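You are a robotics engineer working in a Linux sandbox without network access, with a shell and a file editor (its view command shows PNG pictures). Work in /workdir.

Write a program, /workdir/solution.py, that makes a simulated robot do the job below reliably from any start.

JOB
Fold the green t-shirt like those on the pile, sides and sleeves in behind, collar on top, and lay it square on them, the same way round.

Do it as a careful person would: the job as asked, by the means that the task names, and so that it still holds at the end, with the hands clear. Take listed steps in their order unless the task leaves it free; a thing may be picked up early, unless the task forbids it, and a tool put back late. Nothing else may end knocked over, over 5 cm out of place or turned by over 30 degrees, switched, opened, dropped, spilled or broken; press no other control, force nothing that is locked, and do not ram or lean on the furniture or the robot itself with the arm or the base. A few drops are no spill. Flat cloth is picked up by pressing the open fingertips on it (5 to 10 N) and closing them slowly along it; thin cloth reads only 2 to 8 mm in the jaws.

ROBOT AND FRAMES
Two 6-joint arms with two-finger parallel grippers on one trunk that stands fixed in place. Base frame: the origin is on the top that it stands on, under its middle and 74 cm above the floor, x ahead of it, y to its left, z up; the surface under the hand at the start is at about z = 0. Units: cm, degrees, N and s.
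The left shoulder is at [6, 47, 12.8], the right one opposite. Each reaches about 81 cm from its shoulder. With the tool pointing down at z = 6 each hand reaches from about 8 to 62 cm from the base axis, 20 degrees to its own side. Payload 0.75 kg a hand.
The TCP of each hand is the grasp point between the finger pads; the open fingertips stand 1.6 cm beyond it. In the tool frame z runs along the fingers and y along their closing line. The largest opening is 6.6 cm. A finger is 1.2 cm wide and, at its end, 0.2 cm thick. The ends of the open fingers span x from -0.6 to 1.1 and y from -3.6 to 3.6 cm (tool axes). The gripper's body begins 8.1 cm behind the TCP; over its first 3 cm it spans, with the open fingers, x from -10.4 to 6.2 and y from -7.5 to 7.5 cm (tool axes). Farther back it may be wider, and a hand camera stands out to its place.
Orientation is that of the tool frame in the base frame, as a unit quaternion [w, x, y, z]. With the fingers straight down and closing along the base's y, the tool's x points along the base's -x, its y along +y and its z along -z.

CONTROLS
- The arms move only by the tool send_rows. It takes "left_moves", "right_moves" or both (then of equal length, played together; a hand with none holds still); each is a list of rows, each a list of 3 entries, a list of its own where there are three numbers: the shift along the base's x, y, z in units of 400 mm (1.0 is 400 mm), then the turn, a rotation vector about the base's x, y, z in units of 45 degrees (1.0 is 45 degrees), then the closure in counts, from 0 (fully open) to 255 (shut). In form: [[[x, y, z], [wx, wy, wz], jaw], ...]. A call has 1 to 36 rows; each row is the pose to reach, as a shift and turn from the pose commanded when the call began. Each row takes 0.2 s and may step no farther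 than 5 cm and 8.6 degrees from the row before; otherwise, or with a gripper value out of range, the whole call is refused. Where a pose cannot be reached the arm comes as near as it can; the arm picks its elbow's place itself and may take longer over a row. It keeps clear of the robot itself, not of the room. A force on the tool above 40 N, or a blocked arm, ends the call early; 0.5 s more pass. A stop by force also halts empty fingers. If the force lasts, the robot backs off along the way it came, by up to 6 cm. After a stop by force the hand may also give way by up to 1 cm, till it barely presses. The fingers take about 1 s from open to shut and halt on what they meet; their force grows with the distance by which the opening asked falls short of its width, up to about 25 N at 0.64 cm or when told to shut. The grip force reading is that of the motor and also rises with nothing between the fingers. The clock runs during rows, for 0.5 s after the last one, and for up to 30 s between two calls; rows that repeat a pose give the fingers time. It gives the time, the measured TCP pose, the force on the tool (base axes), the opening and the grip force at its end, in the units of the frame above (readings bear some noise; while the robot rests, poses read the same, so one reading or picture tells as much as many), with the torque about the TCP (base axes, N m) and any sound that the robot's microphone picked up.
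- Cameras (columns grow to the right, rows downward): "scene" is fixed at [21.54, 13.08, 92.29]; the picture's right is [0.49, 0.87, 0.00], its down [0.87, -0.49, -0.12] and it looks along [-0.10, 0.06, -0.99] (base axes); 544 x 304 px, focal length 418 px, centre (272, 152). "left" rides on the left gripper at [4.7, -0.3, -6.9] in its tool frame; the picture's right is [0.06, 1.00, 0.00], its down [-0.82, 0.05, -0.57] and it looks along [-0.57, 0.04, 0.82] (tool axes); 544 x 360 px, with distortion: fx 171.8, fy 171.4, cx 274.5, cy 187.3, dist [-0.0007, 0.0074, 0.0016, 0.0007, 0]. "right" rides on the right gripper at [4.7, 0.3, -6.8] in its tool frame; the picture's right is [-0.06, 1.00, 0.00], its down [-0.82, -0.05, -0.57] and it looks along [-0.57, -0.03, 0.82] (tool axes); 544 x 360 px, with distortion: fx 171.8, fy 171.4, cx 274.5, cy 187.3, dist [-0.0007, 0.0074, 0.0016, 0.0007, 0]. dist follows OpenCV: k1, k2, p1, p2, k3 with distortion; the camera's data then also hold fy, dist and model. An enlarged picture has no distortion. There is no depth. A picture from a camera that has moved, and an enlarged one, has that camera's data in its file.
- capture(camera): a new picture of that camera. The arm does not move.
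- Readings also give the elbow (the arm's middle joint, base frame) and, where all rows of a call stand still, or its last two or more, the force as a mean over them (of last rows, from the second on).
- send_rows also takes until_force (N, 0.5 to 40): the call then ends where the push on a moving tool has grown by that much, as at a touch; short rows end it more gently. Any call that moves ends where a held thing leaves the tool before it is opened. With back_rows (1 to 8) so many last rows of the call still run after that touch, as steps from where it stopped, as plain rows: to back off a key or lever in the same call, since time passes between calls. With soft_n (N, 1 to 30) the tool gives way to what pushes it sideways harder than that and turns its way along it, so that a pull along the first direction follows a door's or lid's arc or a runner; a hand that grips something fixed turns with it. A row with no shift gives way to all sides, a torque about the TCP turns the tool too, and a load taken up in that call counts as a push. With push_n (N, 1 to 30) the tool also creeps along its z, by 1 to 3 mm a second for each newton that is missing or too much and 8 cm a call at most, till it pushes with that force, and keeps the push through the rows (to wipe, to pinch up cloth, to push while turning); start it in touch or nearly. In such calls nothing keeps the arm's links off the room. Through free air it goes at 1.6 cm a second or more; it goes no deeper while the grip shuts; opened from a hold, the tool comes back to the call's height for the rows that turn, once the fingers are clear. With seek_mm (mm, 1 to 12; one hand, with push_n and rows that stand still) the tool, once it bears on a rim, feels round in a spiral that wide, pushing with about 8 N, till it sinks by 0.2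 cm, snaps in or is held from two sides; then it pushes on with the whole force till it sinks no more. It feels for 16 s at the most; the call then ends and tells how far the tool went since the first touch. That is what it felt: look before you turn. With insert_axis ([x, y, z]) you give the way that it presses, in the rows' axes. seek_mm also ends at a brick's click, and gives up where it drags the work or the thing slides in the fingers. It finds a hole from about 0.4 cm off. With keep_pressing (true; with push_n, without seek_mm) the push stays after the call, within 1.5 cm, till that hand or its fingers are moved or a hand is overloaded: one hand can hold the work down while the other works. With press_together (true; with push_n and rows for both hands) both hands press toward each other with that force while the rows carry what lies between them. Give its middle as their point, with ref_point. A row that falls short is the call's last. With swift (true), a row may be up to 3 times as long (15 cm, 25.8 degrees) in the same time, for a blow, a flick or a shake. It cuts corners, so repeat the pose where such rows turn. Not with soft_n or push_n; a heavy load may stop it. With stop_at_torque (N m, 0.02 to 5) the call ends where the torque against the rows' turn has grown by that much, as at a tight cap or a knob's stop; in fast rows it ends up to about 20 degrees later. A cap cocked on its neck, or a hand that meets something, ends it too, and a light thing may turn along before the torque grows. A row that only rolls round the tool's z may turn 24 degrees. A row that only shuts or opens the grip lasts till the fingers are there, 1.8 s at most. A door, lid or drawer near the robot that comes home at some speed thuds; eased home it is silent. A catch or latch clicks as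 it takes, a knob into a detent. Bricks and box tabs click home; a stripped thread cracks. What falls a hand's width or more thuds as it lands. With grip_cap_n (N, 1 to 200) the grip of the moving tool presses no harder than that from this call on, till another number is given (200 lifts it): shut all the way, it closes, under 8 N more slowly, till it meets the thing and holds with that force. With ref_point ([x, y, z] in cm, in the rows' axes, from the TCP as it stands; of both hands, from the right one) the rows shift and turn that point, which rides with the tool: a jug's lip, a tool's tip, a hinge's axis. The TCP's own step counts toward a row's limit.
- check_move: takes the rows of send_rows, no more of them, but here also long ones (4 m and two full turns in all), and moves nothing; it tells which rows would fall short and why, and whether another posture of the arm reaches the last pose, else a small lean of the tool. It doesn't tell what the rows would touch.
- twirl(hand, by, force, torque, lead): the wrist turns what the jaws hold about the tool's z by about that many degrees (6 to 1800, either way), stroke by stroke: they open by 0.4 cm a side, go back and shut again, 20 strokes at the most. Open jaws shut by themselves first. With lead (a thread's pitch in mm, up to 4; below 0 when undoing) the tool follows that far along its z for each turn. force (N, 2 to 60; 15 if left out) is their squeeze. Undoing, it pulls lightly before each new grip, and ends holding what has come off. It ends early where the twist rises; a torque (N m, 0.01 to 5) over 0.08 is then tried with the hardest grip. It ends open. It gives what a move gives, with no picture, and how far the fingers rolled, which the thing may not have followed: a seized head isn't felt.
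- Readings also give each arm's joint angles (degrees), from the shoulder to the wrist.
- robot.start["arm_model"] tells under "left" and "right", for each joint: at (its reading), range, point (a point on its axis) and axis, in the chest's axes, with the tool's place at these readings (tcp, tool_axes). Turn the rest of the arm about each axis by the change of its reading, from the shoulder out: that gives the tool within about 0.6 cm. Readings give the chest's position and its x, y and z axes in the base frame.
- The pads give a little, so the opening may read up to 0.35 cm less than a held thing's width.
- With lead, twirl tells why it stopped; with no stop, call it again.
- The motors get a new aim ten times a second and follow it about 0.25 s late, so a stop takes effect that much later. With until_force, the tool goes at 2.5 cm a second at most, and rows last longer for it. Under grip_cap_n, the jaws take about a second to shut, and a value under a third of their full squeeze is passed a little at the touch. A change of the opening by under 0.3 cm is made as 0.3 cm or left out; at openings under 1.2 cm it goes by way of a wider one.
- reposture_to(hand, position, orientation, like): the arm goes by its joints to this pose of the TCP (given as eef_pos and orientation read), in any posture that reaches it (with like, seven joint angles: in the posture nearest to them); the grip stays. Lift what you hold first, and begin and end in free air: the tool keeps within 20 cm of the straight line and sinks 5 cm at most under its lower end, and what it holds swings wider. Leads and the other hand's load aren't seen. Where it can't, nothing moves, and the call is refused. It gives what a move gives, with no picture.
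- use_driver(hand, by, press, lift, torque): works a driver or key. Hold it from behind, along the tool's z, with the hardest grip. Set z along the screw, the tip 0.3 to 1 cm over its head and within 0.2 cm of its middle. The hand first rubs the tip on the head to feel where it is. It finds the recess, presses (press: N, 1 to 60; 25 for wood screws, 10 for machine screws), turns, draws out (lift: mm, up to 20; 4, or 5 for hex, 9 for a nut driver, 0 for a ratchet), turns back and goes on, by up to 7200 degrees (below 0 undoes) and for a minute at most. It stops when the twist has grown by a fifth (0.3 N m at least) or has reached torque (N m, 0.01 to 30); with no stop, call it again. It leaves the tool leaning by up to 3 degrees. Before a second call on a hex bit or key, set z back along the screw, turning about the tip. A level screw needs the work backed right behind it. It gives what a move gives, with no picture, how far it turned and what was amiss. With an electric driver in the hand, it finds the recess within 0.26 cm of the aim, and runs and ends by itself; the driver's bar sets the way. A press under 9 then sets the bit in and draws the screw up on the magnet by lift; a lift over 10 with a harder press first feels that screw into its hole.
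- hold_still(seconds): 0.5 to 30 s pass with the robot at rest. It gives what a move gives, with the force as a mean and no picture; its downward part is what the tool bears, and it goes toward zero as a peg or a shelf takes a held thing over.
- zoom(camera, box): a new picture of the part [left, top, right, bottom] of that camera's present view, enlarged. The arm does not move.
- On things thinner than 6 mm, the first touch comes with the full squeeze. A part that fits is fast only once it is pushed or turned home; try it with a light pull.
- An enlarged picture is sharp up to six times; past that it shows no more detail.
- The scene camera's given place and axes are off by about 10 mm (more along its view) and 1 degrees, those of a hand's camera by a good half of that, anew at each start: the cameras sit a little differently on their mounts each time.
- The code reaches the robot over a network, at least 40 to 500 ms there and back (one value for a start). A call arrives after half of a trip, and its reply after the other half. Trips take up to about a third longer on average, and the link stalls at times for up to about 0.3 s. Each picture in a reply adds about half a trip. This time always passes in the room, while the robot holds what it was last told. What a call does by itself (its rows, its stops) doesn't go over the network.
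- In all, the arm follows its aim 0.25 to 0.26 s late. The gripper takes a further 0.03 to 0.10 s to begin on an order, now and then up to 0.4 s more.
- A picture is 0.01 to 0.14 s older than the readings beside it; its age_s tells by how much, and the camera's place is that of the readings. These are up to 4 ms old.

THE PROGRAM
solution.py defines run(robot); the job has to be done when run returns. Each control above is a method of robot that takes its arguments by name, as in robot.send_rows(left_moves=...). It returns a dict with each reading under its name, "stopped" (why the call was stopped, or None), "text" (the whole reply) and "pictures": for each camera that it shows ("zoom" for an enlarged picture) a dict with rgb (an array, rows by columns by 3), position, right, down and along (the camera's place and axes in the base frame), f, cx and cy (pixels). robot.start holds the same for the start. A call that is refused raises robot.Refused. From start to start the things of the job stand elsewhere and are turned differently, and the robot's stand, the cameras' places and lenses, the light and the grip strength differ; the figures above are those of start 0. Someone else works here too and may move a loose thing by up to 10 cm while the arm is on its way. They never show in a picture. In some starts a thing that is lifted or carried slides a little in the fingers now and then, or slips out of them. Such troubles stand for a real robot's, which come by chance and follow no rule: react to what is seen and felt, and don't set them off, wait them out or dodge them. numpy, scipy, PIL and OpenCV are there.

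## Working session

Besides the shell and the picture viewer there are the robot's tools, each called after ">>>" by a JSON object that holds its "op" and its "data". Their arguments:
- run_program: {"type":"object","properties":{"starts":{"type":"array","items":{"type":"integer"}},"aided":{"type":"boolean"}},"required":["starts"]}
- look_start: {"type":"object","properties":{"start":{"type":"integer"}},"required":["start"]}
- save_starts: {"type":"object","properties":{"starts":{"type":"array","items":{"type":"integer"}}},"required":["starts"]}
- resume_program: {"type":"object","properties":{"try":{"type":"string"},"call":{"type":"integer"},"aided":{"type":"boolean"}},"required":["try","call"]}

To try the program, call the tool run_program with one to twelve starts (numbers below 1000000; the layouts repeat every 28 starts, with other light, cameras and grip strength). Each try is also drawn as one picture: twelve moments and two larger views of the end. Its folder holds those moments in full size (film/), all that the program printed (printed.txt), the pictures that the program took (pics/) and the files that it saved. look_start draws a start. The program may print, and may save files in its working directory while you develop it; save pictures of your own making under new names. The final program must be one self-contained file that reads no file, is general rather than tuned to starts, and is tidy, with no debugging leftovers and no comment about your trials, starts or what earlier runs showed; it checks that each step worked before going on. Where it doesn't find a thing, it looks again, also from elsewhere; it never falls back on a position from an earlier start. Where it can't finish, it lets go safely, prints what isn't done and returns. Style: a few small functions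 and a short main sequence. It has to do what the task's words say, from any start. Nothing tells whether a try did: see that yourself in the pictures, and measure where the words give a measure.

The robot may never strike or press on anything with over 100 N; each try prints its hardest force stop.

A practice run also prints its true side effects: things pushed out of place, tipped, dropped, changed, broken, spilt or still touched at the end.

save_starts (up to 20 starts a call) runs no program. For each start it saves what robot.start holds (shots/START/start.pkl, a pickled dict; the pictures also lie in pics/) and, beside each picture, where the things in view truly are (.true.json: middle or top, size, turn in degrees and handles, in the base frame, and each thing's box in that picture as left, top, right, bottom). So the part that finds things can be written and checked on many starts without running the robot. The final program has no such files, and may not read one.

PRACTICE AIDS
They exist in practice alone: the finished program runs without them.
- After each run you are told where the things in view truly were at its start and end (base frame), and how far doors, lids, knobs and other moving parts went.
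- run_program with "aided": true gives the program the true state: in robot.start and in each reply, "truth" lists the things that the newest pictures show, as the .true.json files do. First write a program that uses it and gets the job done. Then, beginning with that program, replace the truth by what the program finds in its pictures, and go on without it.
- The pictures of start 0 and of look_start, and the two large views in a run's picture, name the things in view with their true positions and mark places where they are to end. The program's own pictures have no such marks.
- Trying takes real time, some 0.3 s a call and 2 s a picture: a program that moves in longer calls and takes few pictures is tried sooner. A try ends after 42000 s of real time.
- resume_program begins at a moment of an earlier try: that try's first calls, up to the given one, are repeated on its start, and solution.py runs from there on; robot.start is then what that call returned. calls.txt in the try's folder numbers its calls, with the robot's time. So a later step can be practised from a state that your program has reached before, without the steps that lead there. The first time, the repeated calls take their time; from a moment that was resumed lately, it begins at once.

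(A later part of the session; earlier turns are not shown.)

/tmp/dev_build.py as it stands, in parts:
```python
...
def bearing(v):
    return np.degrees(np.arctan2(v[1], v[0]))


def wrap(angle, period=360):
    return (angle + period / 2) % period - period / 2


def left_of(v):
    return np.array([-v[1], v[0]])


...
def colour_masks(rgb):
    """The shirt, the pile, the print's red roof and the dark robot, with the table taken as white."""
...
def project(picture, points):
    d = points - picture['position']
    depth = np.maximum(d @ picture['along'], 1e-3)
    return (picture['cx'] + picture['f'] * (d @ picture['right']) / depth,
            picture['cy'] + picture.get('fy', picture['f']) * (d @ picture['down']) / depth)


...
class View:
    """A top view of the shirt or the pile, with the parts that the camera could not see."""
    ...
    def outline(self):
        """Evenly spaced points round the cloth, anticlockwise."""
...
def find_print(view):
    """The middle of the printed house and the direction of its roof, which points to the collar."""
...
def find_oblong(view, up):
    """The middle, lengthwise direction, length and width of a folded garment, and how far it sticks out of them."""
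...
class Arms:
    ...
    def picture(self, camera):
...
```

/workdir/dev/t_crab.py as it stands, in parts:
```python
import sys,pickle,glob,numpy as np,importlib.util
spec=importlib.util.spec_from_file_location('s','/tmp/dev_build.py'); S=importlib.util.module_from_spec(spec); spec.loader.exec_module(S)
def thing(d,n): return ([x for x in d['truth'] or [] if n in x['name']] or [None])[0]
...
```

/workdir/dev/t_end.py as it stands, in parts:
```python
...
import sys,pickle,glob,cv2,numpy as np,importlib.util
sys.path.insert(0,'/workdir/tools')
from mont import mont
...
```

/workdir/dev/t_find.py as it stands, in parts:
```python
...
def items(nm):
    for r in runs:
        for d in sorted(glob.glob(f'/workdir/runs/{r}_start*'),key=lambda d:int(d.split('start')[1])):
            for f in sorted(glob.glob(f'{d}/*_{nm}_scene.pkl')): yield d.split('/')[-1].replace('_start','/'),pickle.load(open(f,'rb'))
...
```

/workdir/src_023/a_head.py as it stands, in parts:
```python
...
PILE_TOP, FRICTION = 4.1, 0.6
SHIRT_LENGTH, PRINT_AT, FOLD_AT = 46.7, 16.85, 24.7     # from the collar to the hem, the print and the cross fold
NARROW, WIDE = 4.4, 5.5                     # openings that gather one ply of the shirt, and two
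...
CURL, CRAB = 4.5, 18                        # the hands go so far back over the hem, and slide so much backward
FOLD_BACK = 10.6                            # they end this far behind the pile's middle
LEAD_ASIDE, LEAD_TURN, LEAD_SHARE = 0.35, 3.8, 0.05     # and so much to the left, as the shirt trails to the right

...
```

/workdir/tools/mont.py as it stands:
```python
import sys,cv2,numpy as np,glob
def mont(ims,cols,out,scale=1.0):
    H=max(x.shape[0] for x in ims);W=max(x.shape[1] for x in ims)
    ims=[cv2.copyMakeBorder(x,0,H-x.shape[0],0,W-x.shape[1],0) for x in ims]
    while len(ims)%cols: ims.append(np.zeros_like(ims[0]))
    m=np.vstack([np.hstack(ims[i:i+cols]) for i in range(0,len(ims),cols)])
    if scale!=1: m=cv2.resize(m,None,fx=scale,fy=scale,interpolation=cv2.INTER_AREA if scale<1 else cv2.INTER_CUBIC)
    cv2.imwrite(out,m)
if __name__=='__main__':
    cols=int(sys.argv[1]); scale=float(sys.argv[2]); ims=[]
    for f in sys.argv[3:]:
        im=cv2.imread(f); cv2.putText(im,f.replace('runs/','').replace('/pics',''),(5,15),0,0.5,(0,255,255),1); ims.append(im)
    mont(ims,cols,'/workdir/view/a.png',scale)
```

View /workdir/runs/023_start296/film.png

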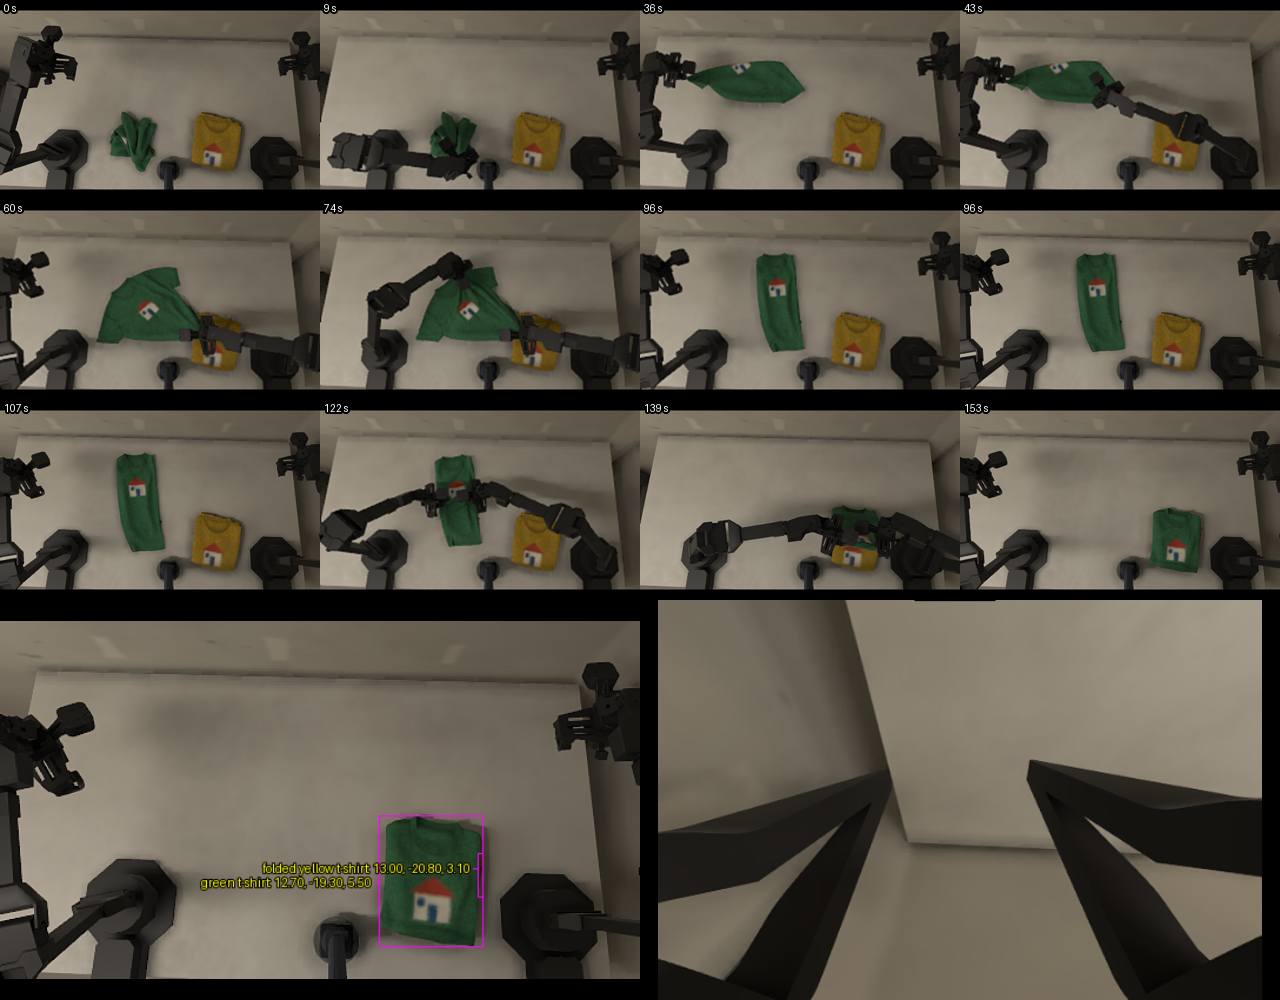

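```bash
cd /workdir; cat > dev/t_final.py <<'EOF'
"""t_final.py out run: unaided end pictures in the frame of the pile as first seen, with measures"""
import sys,glob,json,cv2,numpy as np,importlib.util
sys.path.insert(0,'/workdir/tools')
from mont import mont
spec=importlib.util.spec_from_file_location('s','/tmp/dev_build.py'); S=importlib.util.module_from_spec(spec); spec.loader.exec_module(S)
def load(f):
    p={k:(np.array(v,float) if isinstance(v,list) else v) for k,v in json.load(open(f)).items()}
    p['rgb']=cv2.imread(f[:-4]+'png')[...,::-1].copy(); p.update(S.colour_masks(p['rgb'])); return p
ims=[];K=9;H=18
for s in sys.argv[3].split(','):
    r=f'/workdir/runs/{sys.argv[2]}_start{s}'; fs=sorted(glob.glob(r+'/pics/*_scene.json'))
    best=None
    for f in fs[1:-3]:
        v=S.View(load(f),'pile',3.5)
        try: o=S.find_oblong(v,S.find_print(v)[1])
        except Exception: continue
        a=v.patch.sum()
        if best is None or a>best[0]: best=a,o
    pile=best[1]; p=load(fs[-1]); v=S.View(p,'shirt',5.0); up=pile.up; lf=S.left_of(up)
    g=S.find_oblong(v,up); o=(v.outline()-pile.middle)@np.array([up,lf]).T
    side=lambda lo,hi:[np.median(o[(o[:,0]>lo)&(o[:,0]<hi)&(k*o[:,1]>4),1])*k-pile.width/2 for k in (1,-1)]
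    mid=o[abs(o[:,1])<8]; fr=np.percentile(mid[mid[:,0]>0,0],70)-pile.length/2; bk=-np.median(mid[mid[:,0]<0,0])-pile.length/2
    print('%s L%2d pile %.1fx%.1f shirt %.1fx%.1f turn %3.0f out %.1f | beyond edges: front %4.1f back %4.1f  shoulders L %4.1f R %4.1f  rear L %4.1f R %4.1f'%(s,int(s)%28,pile.length,pile.width,g.length,g.width,S.wrap(S.bearing(g.up)-S.bearing(up)),g.sticks_out,fr,bk,*side(4,8),*side(-9,-5)))
    a,b=np.mgrid[H:-H:2*H*K*1j,H:-H:2*H*K*1j]
    u,w=S.project(p,np.dstack([pile.middle+a[...,None]*up+b[...,None]*lf,np.full(a.shape,5.0)]))
    im=cv2.remap(np.ascontiguousarray(p['rgb'][...,::-1]),u.astype(np.float32),w.astype(np.float32),cv2.INTER_CUBIC)
    im=np.clip(im*(190/np.percentile(p['rgb'],90))*1.25,0,255).astype(np.uint8)
    px=lambda l:(int((H-l[1])*K),int((H-l[0])*K))
    cv2.rectangle(im,px((pile.length/2,pile.width/2)),px((-pile.length/2,-pile.width/2)),(255,255,255),1)
    cv2.putText(im,s,(4,14),0,.5,(0,0,255),1); ims.append(im)
mont(ims,4,sys.argv[1])
EOF
python3 dev/t_final.py view/e23.png 023 294,305,304,285,282,289,292,293,296,298,287,283
python3 - <<'EOF'
import numpy as np
D={294:([21.9,-15.9],-119,[33.1,-20.8],[20.9,-15.5]),305:([1.6,-23.4],-95,[11.7,-21.9],[-.7,-22.7]),304:([17.1,-24.4],-73,[29.1,-21.5],[16,-24.6]),285:([17,-21.6],-64,[27.3,-17.1],[15.8,-22.8]),282:([13.7,-23],-80,[25.1,-20.6],[12.3,-22.8]),289:([11,-21.7],-109,[24.3,-23.1],[10.6,-20.6]),292:([20.1,-22.4],-73,[31.5,-19.1],[19.7,-22.4]),293:([11.4,-22.2],-80,[22.1,-18.3],[10.5,-22.1]),296:([13,-20.8],-100,[27,-21.6],[12.7,-19.3]),298:([10.3,-21.6],-84,[21.1,-19.7],[8.3,-21.8]),287:([14.2,-24.4],-115,[24.5,-29.3],[12.4,-23.8]),283:([13.9,-25.1],-90,[23.2,-24.1],[11.9,-24.3])}
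for s,(c,y,n,m) in D.items():
    a=np.radians(y+90); R=np.array([[np.cos(a),np.sin(a)],[-np.sin(a),np.cos(a)]])
    print(s,'neck',(R@np.subtract(n,c)).round(1),'middle',(R@np.subtract(m,c)).round(1))
EOF
```

```text
294 L14 pile 23.5x20.5 shirt 25.4x21.1 turn   2 out 0.6 | beyond edges: front  0.6 back  1.0  shoulders L  1.0 R  0.3  rear L -0.4 R -0.2
305 L25 pile 21.9x20.6 shirt 22.1x17.8 turn -17 out 4.0 | beyond edges: front -1.2 back -4.6  shoulders L  1.6 R -1.8  rear L -0.9 R -3.6
304 L24 pile 23.9x21.1 shirt 25.8x20.6 turn  -4 out 1.0 | beyond edges: front  0.8 back  0.9  shoulders L  0.5 R  0.2  rear L  0.5 R -1.4
285 L 5 pile 24.4x21.1 shirt 25.8x21.5 turn  -5 out 0.7 | beyond edges: front -0.7 back  1.9  shoulders L -0.3 R  1.3  rear L  0.3 R -0.2
282 L 2 pile 23.3x20.6 shirt 24.9x20.8 turn   5 out 1.0 | beyond edges: front  0.3 back  0.8  shoulders L  1.9 R -0.6  rear L  0.0 R -0.0
289 L 9 pile 23.5x20.6 shirt 25.9x20.9 turn   4 out 1.6 | beyond edges: front  1.3 back  0.8  shoulders L  1.9 R  0.3  rear L -0.0 R -0.8
292 L12 pile 24.2x21.0 shirt 24.9x21.2 turn   1 out 0.6 | beyond edges: front  0.1 back  0.4  shoulders L  0.5 R  0.1  rear L -0.1 R  0.1
293 L13 pile 23.9x20.8 shirt 24.6x20.9 turn   3 out 0.6 | beyond edges: front -0.4 back  0.7  shoulders L  1.1 R -0.3  rear L -0.4 R -0.5
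296 L16 pile 23.6x20.7 shirt 26.0x20.5 turn   4 out 0.4 | beyond edges: front  1.7 back  0.3  shoulders L  1.2 R -1.2  rear L  0.0 R -0.4
298 L18 pile 23.1x20.8 shirt 24.5x20.4 turn  -1 out 1.2 | beyond edges: front -0.3 back  0.3  shoulders L  0.3 R -0.2  rear L -0.5 R -0.4
287 L 7 pile 23.2x20.2 shirt 25.4x20.4 turn  -7 out 0.5 | beyond edges: front  0.5 back  1.0  shoulders L -0.4 R  0.8  rear L -0.2 R -0.9
283 L 3 pile 24.4x21.3 shirt 24.3x21.0 turn   4 out 0.9 | beyond edges: front -1.8 back  1.3  shoulders L  1.7 R -1.1  rear L  0.2 R -0.7
294 neck [12.2  1.1] middle [-1.1 -0.1]
305 neck [9.9 2.4] middle [-2.4  0.5]
304 neck [12.3 -0.7] middle [-1.1  0.1]
285 neck [11.2 -0.5] middle [-1.6 -0.6]
282 neck [11.6  0.4] middle [-1.3  0.4]
289 neck [13.  3.] middle [-0.7  0.9]
292 neck [11.9 -0.2] middle [-0.4  0.1]
293 neck [11.2  2. ] middle [-0.9  0.3]
296 neck [13.9  1.6] middle [-0.6  1.4]
298 neck [10.9  0.8] middle [-2.  0.]
287 neck [11.4 -0.1] middle [-1.9 -0.2]
283 neck [9.3 1. ] middle [-2.   0.8]
```

View /workdir/view/e23.png

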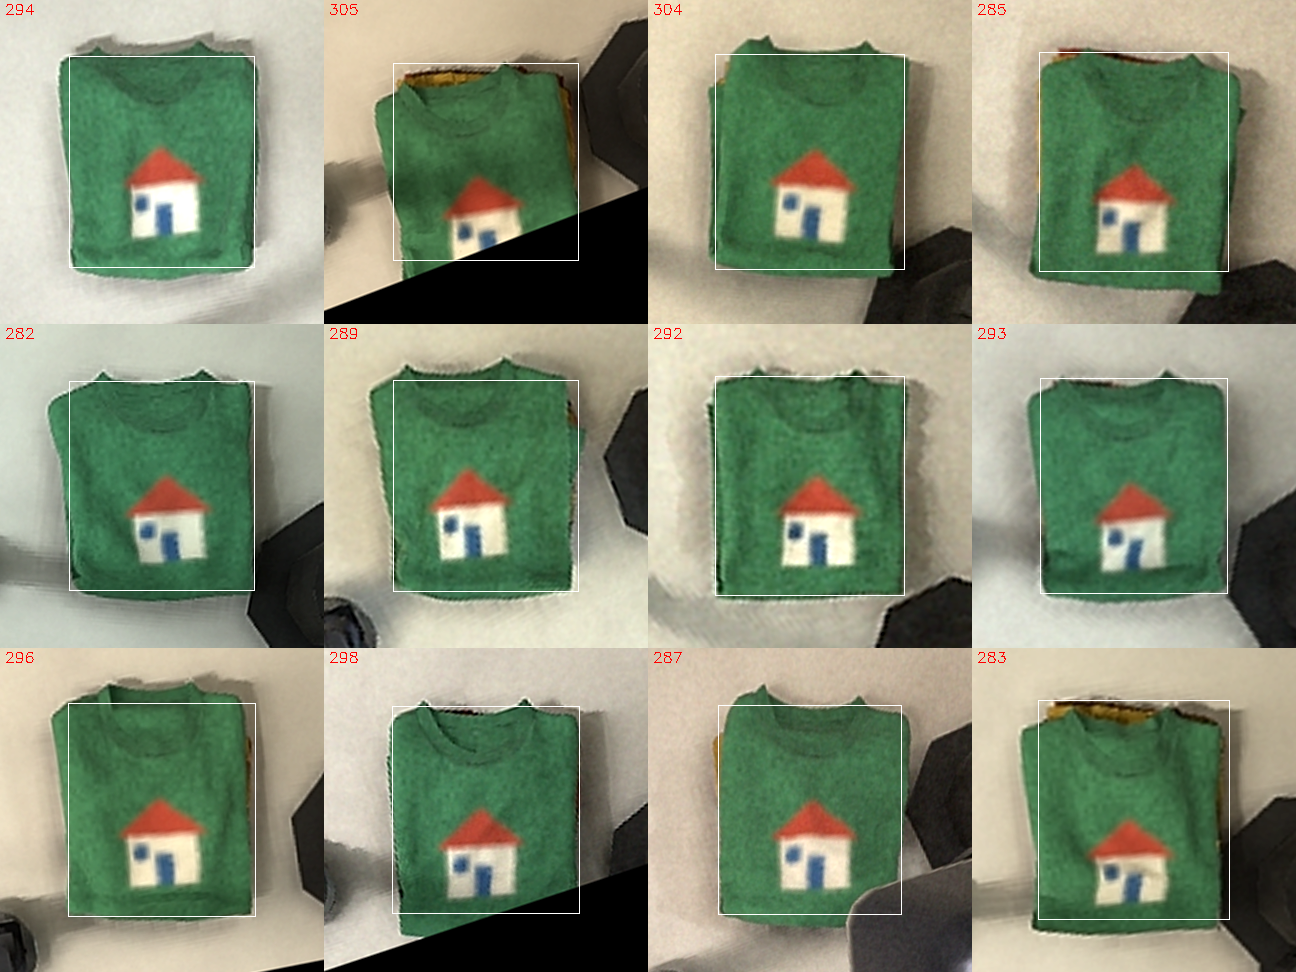

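```bash
cd /workdir; ls runs/023_start305/pics | tail -4; python3 - <<'EOF'
import glob,cv2,numpy as np
ims=[]
for s in (305,298):
    f=sorted(glob.glob(f'/workdir/runs/023_start{s}/pics/*.png'))[-1]; print(f)
    ims.append(cv2.resize(cv2.imread(f),None,fx=1.6,fy=1.6,interpolation=cv2.INTER_CUBIC))
h=max(i.shape[0] for i in ims); cv2.imwrite('/workdir/view/x.png',np.hstack([np.pad(i,((0,h-i.shape[0]),(0,0),(0,0))) for i in ims]))
EOF
```

```text
145_scene.json
145_scene.png
147_right.json
147_right.png
/workdir/runs/023_start305/pics/147_right.png
/workdir/runs/023_start298/pics/160_right.png
```

View /workdir/view/x.png

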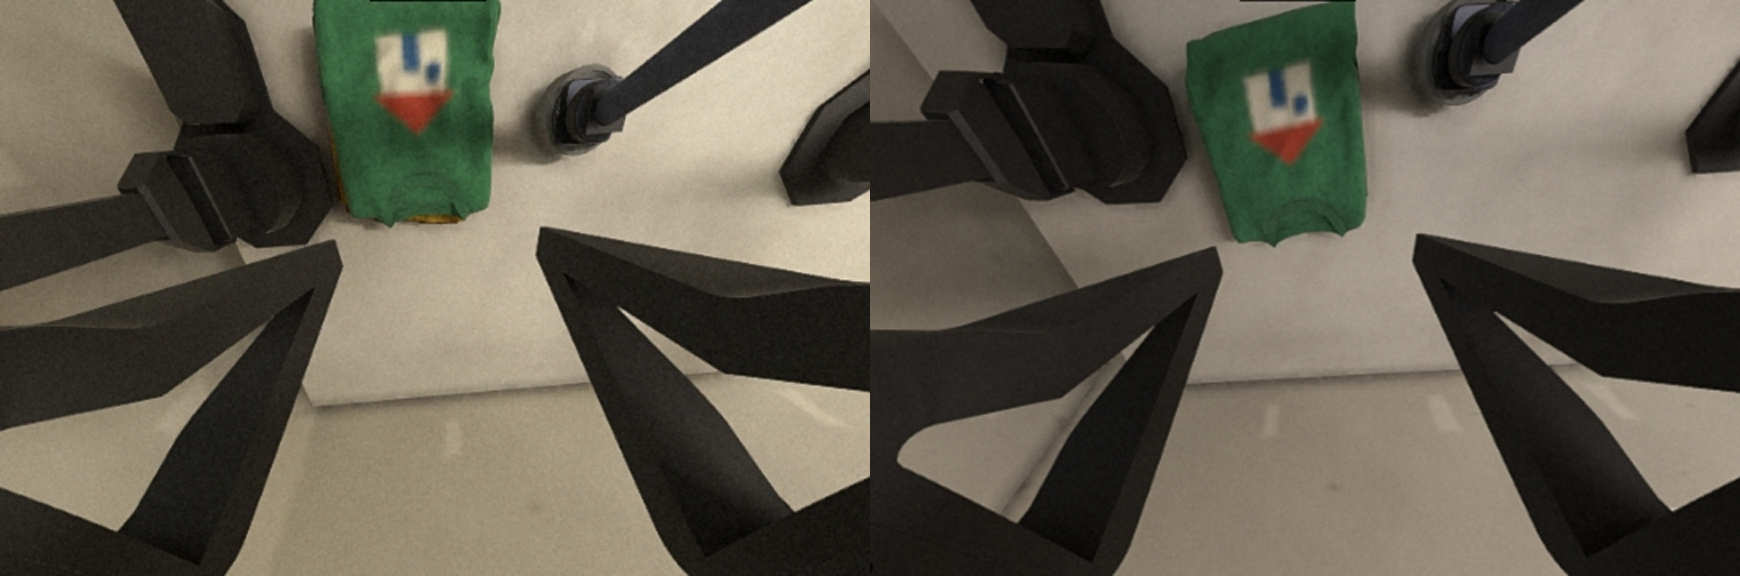

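```bash
cd /workdir; ls runs/023_start305/pics | grep png | tr '\n' ' '; python3 - <<'EOF'
import glob,cv2,json,numpy as np,sys
sys.path.insert(0,'/workdir/tools')
from mont import mont
ims=[]
for s in (305,298):
  for f in sorted(glob.glob(f'/workdir/runs/023_start{s}/pics/*.json')):
    p=json.load(open(f))
    if 'scene' not in f and p['position'][2]>42:
        im=cv2.imread(f[:-4]+'png'); cv2.putText(im,f'{s} '+f[-15:-5]+str(np.round(p['position'])),(4,350),0,.5,(0,0,255),1); ims.append(im)
mont(ims,4,'/workdir/view/x.png')
EOF
```

```text
000_left.png 000_right.png 000_scene.png 002_left.png 003_right.png 004_scene.png 006_right.png 009_scene.png 012_left.png 046_left.png 057_scene.png 060_right.png 064_right.png 074_scene.png 077_left.png 081_left.png 093_scene.png 094_scene.png 095_scene.png 097_right.png 101_left.png 102_right.png 106_scene.png 110_left.png 111_right.png 115_left.png 116_right.png 131_scene.png 134_scene.png 145_scene.png 147_right.png 
```

View /workdir/view/x.png

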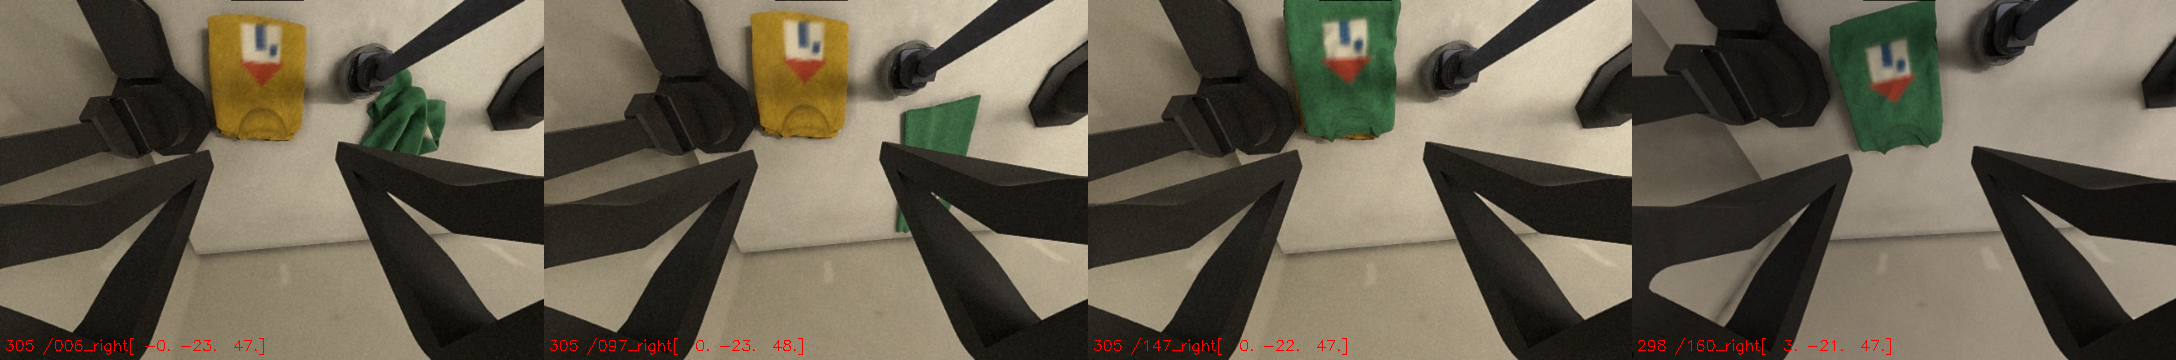

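```bash
cd /workdir; sed -i 's/^SHIRT_LENGTH, PRINT_AT, FOLD_AT = 46.7, 16.85, 24.7 /SHIRT_LENGTH, PRINT_AT, FOLD_AT = 46.7, 16.85, 24.5 /; s/^FOLD_BACK = 10.6 /FOLD_BACK = 10.3 /; s/= 0.35, 3.8, 0.05 /= 0.35, 3.3, 0.05 /' src/a_head.py; ./build.sh final /tmp/final.py; diff /tmp/final.py src_023/final.py; sed -n 1,70p /tmp/final.py; sed -n '/^def both/,$p' /tmp/final.py | sed -n '90,300p'; python3 - <<'EOF'
import ast,re
src=open('/tmp/final.py').read(); t=ast.parse(src)
names=[n.name for n in ast.walk(t) if isinstance(n,(ast.FunctionDef,ast.ClassDef))]+[x.id for n in t.body if isinstance(n,ast.Assign) for x in ast.walk(n.targets[0]) if isinstance(x,ast.Name)]
print('unused:',[n for n in names if len(re.findall(r'\b'+n+r'\b',src))<2])
print('longest:',sorted([(n.end_lineno-n.lineno+1,n.name) for n in ast.walk(t) if isinstance(n,ast.FunctionDef)])[-5:])
EOF
```

```text
1006 /tmp/final.py
39c39
< SHIRT_LENGTH, PRINT_AT, FOLD_AT = 46.7, 16.85, 24.5     # from the collar to the hem, the print and the cross fold
---
> SHIRT_LENGTH, PRINT_AT, FOLD_AT = 46.7, 16.85, 24.7     # from the collar to the hem, the print and the cross fold
54,55c54,55
< FOLD_BACK = 10.3                            # they end this far behind the pile's middle
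< LEAD_ASIDE, LEAD_TURN, LEAD_SHARE = 0.35, 3.3, 0.05     # and so much to the left, as the shirt trails to the right
---
> FOLD_BACK = 10.6                            # they end this far behind the pile's middle
> LEAD_ASIDE, LEAD_TURN, LEAD_SHARE = 0.35, 3.8, 0.05     # and so much to the left, as the shirt trails to the right
"""Fold the heaped green t-shirt like those on the pile and lay it square on them.

The shirt is hung by a sleeve, spread front up between that sleeve and the opposite hem,
hung by one side and laid in an S so that both sides end up behind, and then taken by its
middle and drawn onto the pile, which rolls the hem half under.
"""
import re
from collections import namedtuple
from contextlib import suppress

import cv2
import numpy as np
from scipy.ndimage import map_coordinates
from scipy.optimize import least_squares
from scipy.spatial.transform import Rotation

# the robot and its room (cm, degrees)
HANDS = ('left', 'right')
SHOULDER = {'left': np.array([6, 47, 12.8]), 'right': np.array([6, -47, 12.8])}
UPPER_ARM, FOREARM, HAND_LENGTH, TCP_TO_TIPS = 30.59, 30.0, 21.57, 1.6
ARM_SAG, SHOULDER_LAG = 4.7e-4, 0.017       # droop for the reach squared, and for the reach
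DOWN = Rotation.from_matrix(np.diag([-1., 1, -1]))
FINGERTIP = np.array([0.72, 0.12, 0])       # corner of a shut fingertip that its camera sees
FULL_OPENING = 6.6
HAND_BALLS = np.array([[0, -2, -6.5, 2.2], [0, 2, -6.5, 2.2], [0, -5, -11, 2.8], [0, 5, -11, 2.8], [0, 0, -11, 3],
                       [-8, 0, -11.6, 3], [-4, 0, -12, 2.2], [4.7, 0, -8.8, 2], [0, 0, -16, 3.4]])
ARM_RADII = np.array([3.8, 3.2, 3.2, 3.2, 3.2, 3.5, 4.5])     # from the wrist to the elbow
WALL_X, WALL_Y, POST_RADIUS, MARGIN = 56.5, -62.5, 1.5, 2.2
BASE_RADIUS, BASE_TOP, SHOULDER_RADIUS, SHOULDER_TOP = 9.5, 6.8, 4.8, 11
PARK = {'left': np.array([30, 52, 22, -50, 0, 0.]), 'right': np.array([40, -47, 18, 0, 0, 0.])}

# top views of the table
CELL = 0.25
ORIGIN = np.array([-18., -56.])
GRID = ORIGIN + CELL * np.dstack(np.mgrid[:320, :500])

# the shirt and its folds
PILE_TOP, FRICTION = 4.1, 0.6
SHIRT_LENGTH, PRINT_AT, FOLD_AT = 46.7, 16.85, 24.5     # from the collar to the hem, the print and the cross fold
NARROW, WIDE = 4.4, 5.5                     # openings that gather one ply of the shirt, and two
HEM_FLAP, SHOULDER_FLAP = 8.2, 5.2          # how far the side fold is from the hem's corner and from the neck
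DIAGONAL, SIDE = 47.0, 43.2                 # spans of the hands, from the hem to the sleeve and to the shoulder
WIDTH = {'left': 22.7, 'right': 19.8}       # cloth between the side folds, at the shoulders and the hem
SLEEVE_SPREAD = (14, 32)                    # where the sleeve is let go
STRIP_BEARING, STRIP_X, STRIP_Y = 6, 10.5, 4            # how and where the strip is laid down
ROUNDS = 2                                  # attempts at the strip

# the way onto the pile
INSET, SLACK = 2.3, 0.5                     # the strip is held so far from its edges, and so loosely
HANG = SHIRT_LENGTH - FOLD_AT - WIDE / 2    # from the fingertips to the hem
LOW, RIDE, DROP = 13.0, 11.5, 2.8           # their height over the table, over the pile, and where they let go
PEEL_X, LEFT_REACH = (43, 48.5), 77.5       # how far out the held strip goes
CURL, CRAB = 4.5, 18                        # the hands go so far back over the hem, and slide so much backward
FOLD_BACK = 10.3                            # they end this far behind the pile's middle
LEAD_ASIDE, LEAD_TURN, LEAD_SHARE = 0.35, 3.3, 0.05     # and so much to the left, as the shirt trails to the right

Oblong = namedtuple('Oblong', 'middle up length width sticks_out')


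class Failed(Exception):
    """A step did not work."""


class Hidden(Failed):
    """A picture does not show what is wanted."""


# ---------------------------------------------------------------- geometry

def unit(v):


def trail(length, height):
    """How far behind the hands the end of a cloth of this length lies that they drag at this height."""
    lying = np.linspace(0.01, length - height, 200)
    sag = FRICTION * lying
    i = np.argmin(abs(lying + np.sqrt(height ** 2 + 2 * height * sag) - length))
    return lying[i] + sag[i] * np.arccosh(1 + height / sag[i])


def drop_poses(places, pile):
    """Poses with the fingertips just over the pile, the left hand reaching round the robot's post."""
    turn = bearing(pile.up)
    return cleared({'left': pose(places['left'], PILE_TOP + DROP, turn - 102, 38, turn - 105),
                    'right': pose(places['right'], PILE_TOP + DROP, turn + 80, 22, turn + 180)})[0]


def line(poses, up):
    """Gives legs that lie so far ahead of these poses and so much higher."""
    return lambda ahead, z, step=3: dict(step=step, **{h: shifted(p, ahead * up, z) for h, p in poses.items()})


def midway(poses):
    return np.mean([p[:2] for p in poses.values()], 0)


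def apart(poses, span):
    """These poses, moved along the line between them till they are span cm apart."""
    across = unit((poses['left'] - poses['right'])[:2])
    return {h: np.r_[midway(poses) + side * span / 2 * across, poses[h][2:]] for h, side in zip(HANDS, (1, -1))}


def swung(poses, angle, shift, pivot=0):
    """These poses, turned about a pivot that is given from their middle, and then shifted."""
    centre = midway(poses) + pivot
    return {h: np.r_[centre + shift + turned(p[:2] - centre, angle), p[2], p[3] + angle, turned(p[4:], angle)]
            for h, p in poses.items()}


def off_the_base(pile, middle):
    """A small shift away from the right arm's base, where that is close to a pile with this middle."""
    axes, half = np.array([pile.up, left_of(pile.up)]), np.array([pile.length, pile.width]) / 2
    base = axes @ (SHOULDER['right'][:2] - middle)
    away = (np.clip(base, -half, half) - base) @ axes
    return np.interp(np.linalg.norm(away) - BASE_RADIUS, [0, 1.5, 4], [1.2, 0.5, 0]) * unit(away)


def hover_over_pile(arms, view, pile, sides):
    """Finds the poses in which the hands are to end, so far to the left of the pile's middle line."""
    across = left_of(pile.up)
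    places = {h: pile.middle - 3 * pile.up + s * across for h, s in sides.items()}
    arms.set_jaws(HANDS, WIDE, now=False)
    arms.move({'left': pose((26, -2), 20, -100), 'right': pose((28, -32), 20, 70)})
    drops = line_up(arms, view, places, lambda read: drop_poses(read, pile), [5], doubt=0.3)
    arms.move({h: shifted(p, (8, 0), 10) for h, p in drops.items()})
    shift = off_the_base(pile, pile.middle + drops['right'][:2] - places['right']) + LEAD_ASIDE * across
    return swung(drops, LEAD_TURN + LEAD_SHARE * bearing(pile.up), shift + (3 - FOLD_BACK) * pile.up)


def take_strip(arms, sides):
    """Both hands pinch all plies of the strip on its cross fold, so far to the left of its middle line."""
    for force in (6, 8, 9, 10):
        view, strip = survey(arms, find_strip, 'left', (30, 15), z=1)
        wanted = {h: (strip.middle + s * left_of(strip.up), bearing(strip.up) - 90 * np.sign(s), 28)
                  for h, s in sides.items()}
        grips = pinch(arms, view, wanted, WIDE, (0.45 if force < 10 else 0.15, 2), force, above=1.5)
        if grips:
            return {h: np.r_[p[:2], arms.at(h)[2] - 0.4, p[3:]] for h, p in grips.items()}, strip
    raise Failed('the strip could not be picked up')


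def follow_pile(arms, drops, pile, before):
    """Legs on the line to the drop poses, which move along with the top of the pile if that has been pushed."""
    push = find_push(before, View(arms.picture('scene'), 'pile', before.z), pile.middle)
    push *= np.interp(np.linalg.norm(push / [1, 1, 4]), [0.7, 1.5, 3, 4], [0, 0.7, 0.7, 1])
    return line(swung(drops, push[2], push[:2], FOLD_BACK * pile.up), turned(pile.up, push[2]))


def before_pile(drops, pile):
    """Poses on the line to the drop poses, as far in front of the pile as the left hand reaches."""
    for room in (5, 4, 3, 2):
        front = {h: shifted(p, (FOLD_BACK + pile.length / 2 + room) * pile.up, LOW - p[2]) for h, p in drops.items()}
        if np.linalg.norm(front['left'][:2] - SHOULDER['left'][:2]) < LEFT_REACH:
            break
    return front


def curl_hem(arms, grips, strip, goal, limit):
    """Lifts the strip's middle, draws the hem up and goes back over it; both ends stay down and keep the sides in.

    Returns the way that the collar then faces: up to a limit, so that the shirt slides a little backward to its goal.
    """
    stroke = trail(HANG, LOW) + CURL
    out = np.clip(goal[0] + stroke, *PEEL_X) - midway(grips)[0]
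    way = goal - midway(grips) - (out - stroke) * strip.up
    turn = max(min(bearing(way) + 90 + CRAB, limit) - bearing(strip.up), 0)
    for ahead, z, angle in (0.35 * out, 0.55 * LOW, 0), (out, LOW, turn + 7), (out - stroke, LOW, turn):
        arms.move(line(swung(grips, angle, 0), strip.up)(ahead, z), level=True)
    return bearing(strip.up) + turn


def slide_to_pile(arms, grips, strip, drops, pile):
    """Slides the shirt sideways on its curled hem, and turns it round the pile's corner."""
    front, corner = before_pile(drops, pile), pile.width / 2 * left_of(pile.up)
    facing = curl_hem(arms, grips, strip, midway(front), min(20, bearing(pile.up) + 42))
    arms.move(swung(front, max(facing - bearing(pile.up), 0), 0, corner), level=True)
    arms.move(front, level=True)


def draw_onto_pile(arms, drops, pile, before):
    """Draws both halves over the pile's edge till the hem is on top, then lays the fold down and lets go."""
    def leg(height):
        return over(HANG - trail(HANG, height), height - DROP)

    over = follow_pile(arms, drops, pile, before)
    arms.move(over(FOLD_BACK + 6, RIDE - DROP), level=True)
    arms.move(leg(RIDE), level=True)
    over = follow_pile(arms, drops, pile, before)
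    arms.move(leg(7), over(0, 0), level=True)
    arms.move(over(0, 0))
    release(arms, HANDS, 3, back=8)
    arms.move({h: shifted(arms.aim[h], (14, 0), 7) for h in HANDS},
              {'left': pose((30, 14), 26, -60), 'right': pose((36, -38), 24, 40)})
    park(arms, *HANDS)


def fold_lengthwise(arms):
    """Makes a strip of the shirt, beside the pile and front up; begins anew where a step fails."""
    view, pile = survey(arms, find_pile, 'right', (16, -22), 'pile', PILE_TOP - 0.6)
    park(arms, 'right')
    sleeve = None
    for _ in range(ROUNDS):
        try:
            take_sleeve(arms, sleeve)
            take_hem(arms)
            sleeve = SLEEVE_SPREAD
            spread(arms)
            take_shoulder(arms)
            sleeve = None
            fold_sides(arms, GRID[view.patch] - view.expected_offset('right', pile.middle))
            strip = survey(arms, find_strip, 'left', (30, 15), z=1)[1]
            if abs(strip.width - pile.width) > 4 or strip.sticks_out > 3.5:
                raise Failed('the sides are not folded in')
            return strip
        except Failed as trouble:
            print('Beginning anew:', trouble)
            if arms.holding == {'left'}:
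                sleeve = arms.at('left')[:2]
            let_go(arms)
    raise Failed('the sides of the shirt are not folded in')


def lay_on_pile(arms, strip):
    """Folds the strip across on its way onto the pile."""
    before = View(arms.picture('scene'), 'pile', PILE_TOP - 0.6)
    view, pile = survey(arms, find_pile, 'right', (16, -22), 'pile', before.z)
    half = strip.width / 2 - INSET
    end = pile.middle - FOLD_BACK * pile.up - view.expected_offset('right', pile.middle)
    room = next((r for r in np.arange(half, 3, -0.25)
                 if np.linalg.norm(end - r * left_of(pile.up) - SHOULDER['right'][:2]) > BASE_RADIUS + 5), 3)
    sides = {'left': half, 'right': -room}
    drops = hover_over_pile(arms, view, pile, sides)
    park(arms, *HANDS)
    grips, strip = take_strip(arms, sides)
    span = np.linalg.norm((grips['left'] - grips['right'])[:2]) - SLACK
    slide_to_pile(arms, apart(grips, span), strip, apart(drops, span), pile)
    draw_onto_pile(arms, apart(drops, span), pile, before)
    return pile


def check_result(arms, pile):
    """The shirt has to be of the pile's size, point the same way and cover it."""
    view, shirt = survey(arms, lambda v: find_folded(v, pile), 'right', pile.middle, z=PILE_TOP + 1.5)
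    uncovered = clearance(~view.patch)[largest_patch(view.patch | view.layer(view.picture['pile']))].max()
    if max(abs(shirt.length - pile.length), abs(shirt.width - pile.width), shirt.sticks_out + 0.5) > 2.5:
        raise Failed('the shirt is on the pile, but not folded to its size')
    if uncovered > 3 or abs(wrap(bearing(shirt.up) - bearing(pile.up))) > 10:
        raise Failed('the shirt does not lie square on the pile')
    print(f'The shirt lies on the pile, folded to {shirt.length:.1f} by {shirt.width:.1f} cm.')


def run(robot):
    arms = Arms(robot)
    try:
        park(arms, *HANDS)
        for hand in HANDS:
            arms.picture(hand)
        pile = lay_on_pile(arms, fold_lengthwise(arms))
        check_result(arms, pile)
    except (Failed, robot.Refused) as trouble:
        print('Not done:', trouble)
        with suppress(Failed, robot.Refused):
            let_go(arms)
        arms.set_jaws(HANDS, FULL_OPENING)
unused: ['run']
longest: [(22, 'find_push'), (23, 'mount_error'), (23, 'move'), (24, 'fold_lengthwise'), (26, 'register')]
```

```bash
cd /workdir; python3 - <<'EOF'
f='src/e_steps.py'; s=open(f).read()
a="            arms.picture(hand)\n"; assert s.count(a)==1
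open(f,'w').write(s.replace(a,"            arms.picture(hand)      # finds each camera's place from its open fingertips\n"))
EOF
./build.sh final; ./build.sh dev /tmp/dev_build.py; cp -r src src_024; cp solution.py src_024/final.py; cp /tmp/dev_build.py /tmp/keep.py; (cat solution.py; echo "STRAINS=[]") > /tmp/dev_build.py; cd dev; python3 dry.py 1,21 2>&1 | grep -v grep; cp /tmp/keep.py /tmp/dev_build.py
```

```text
1006 solution.py
1092 /tmp/dev_build.py
Not done: the print on the shirt does not show
1 sim time 134 rows 432 calls 54 cpu 5.0
Not done: the print on the shirt does not show
21 sim time 136 rows 432 calls 57 cpu 4.3
```

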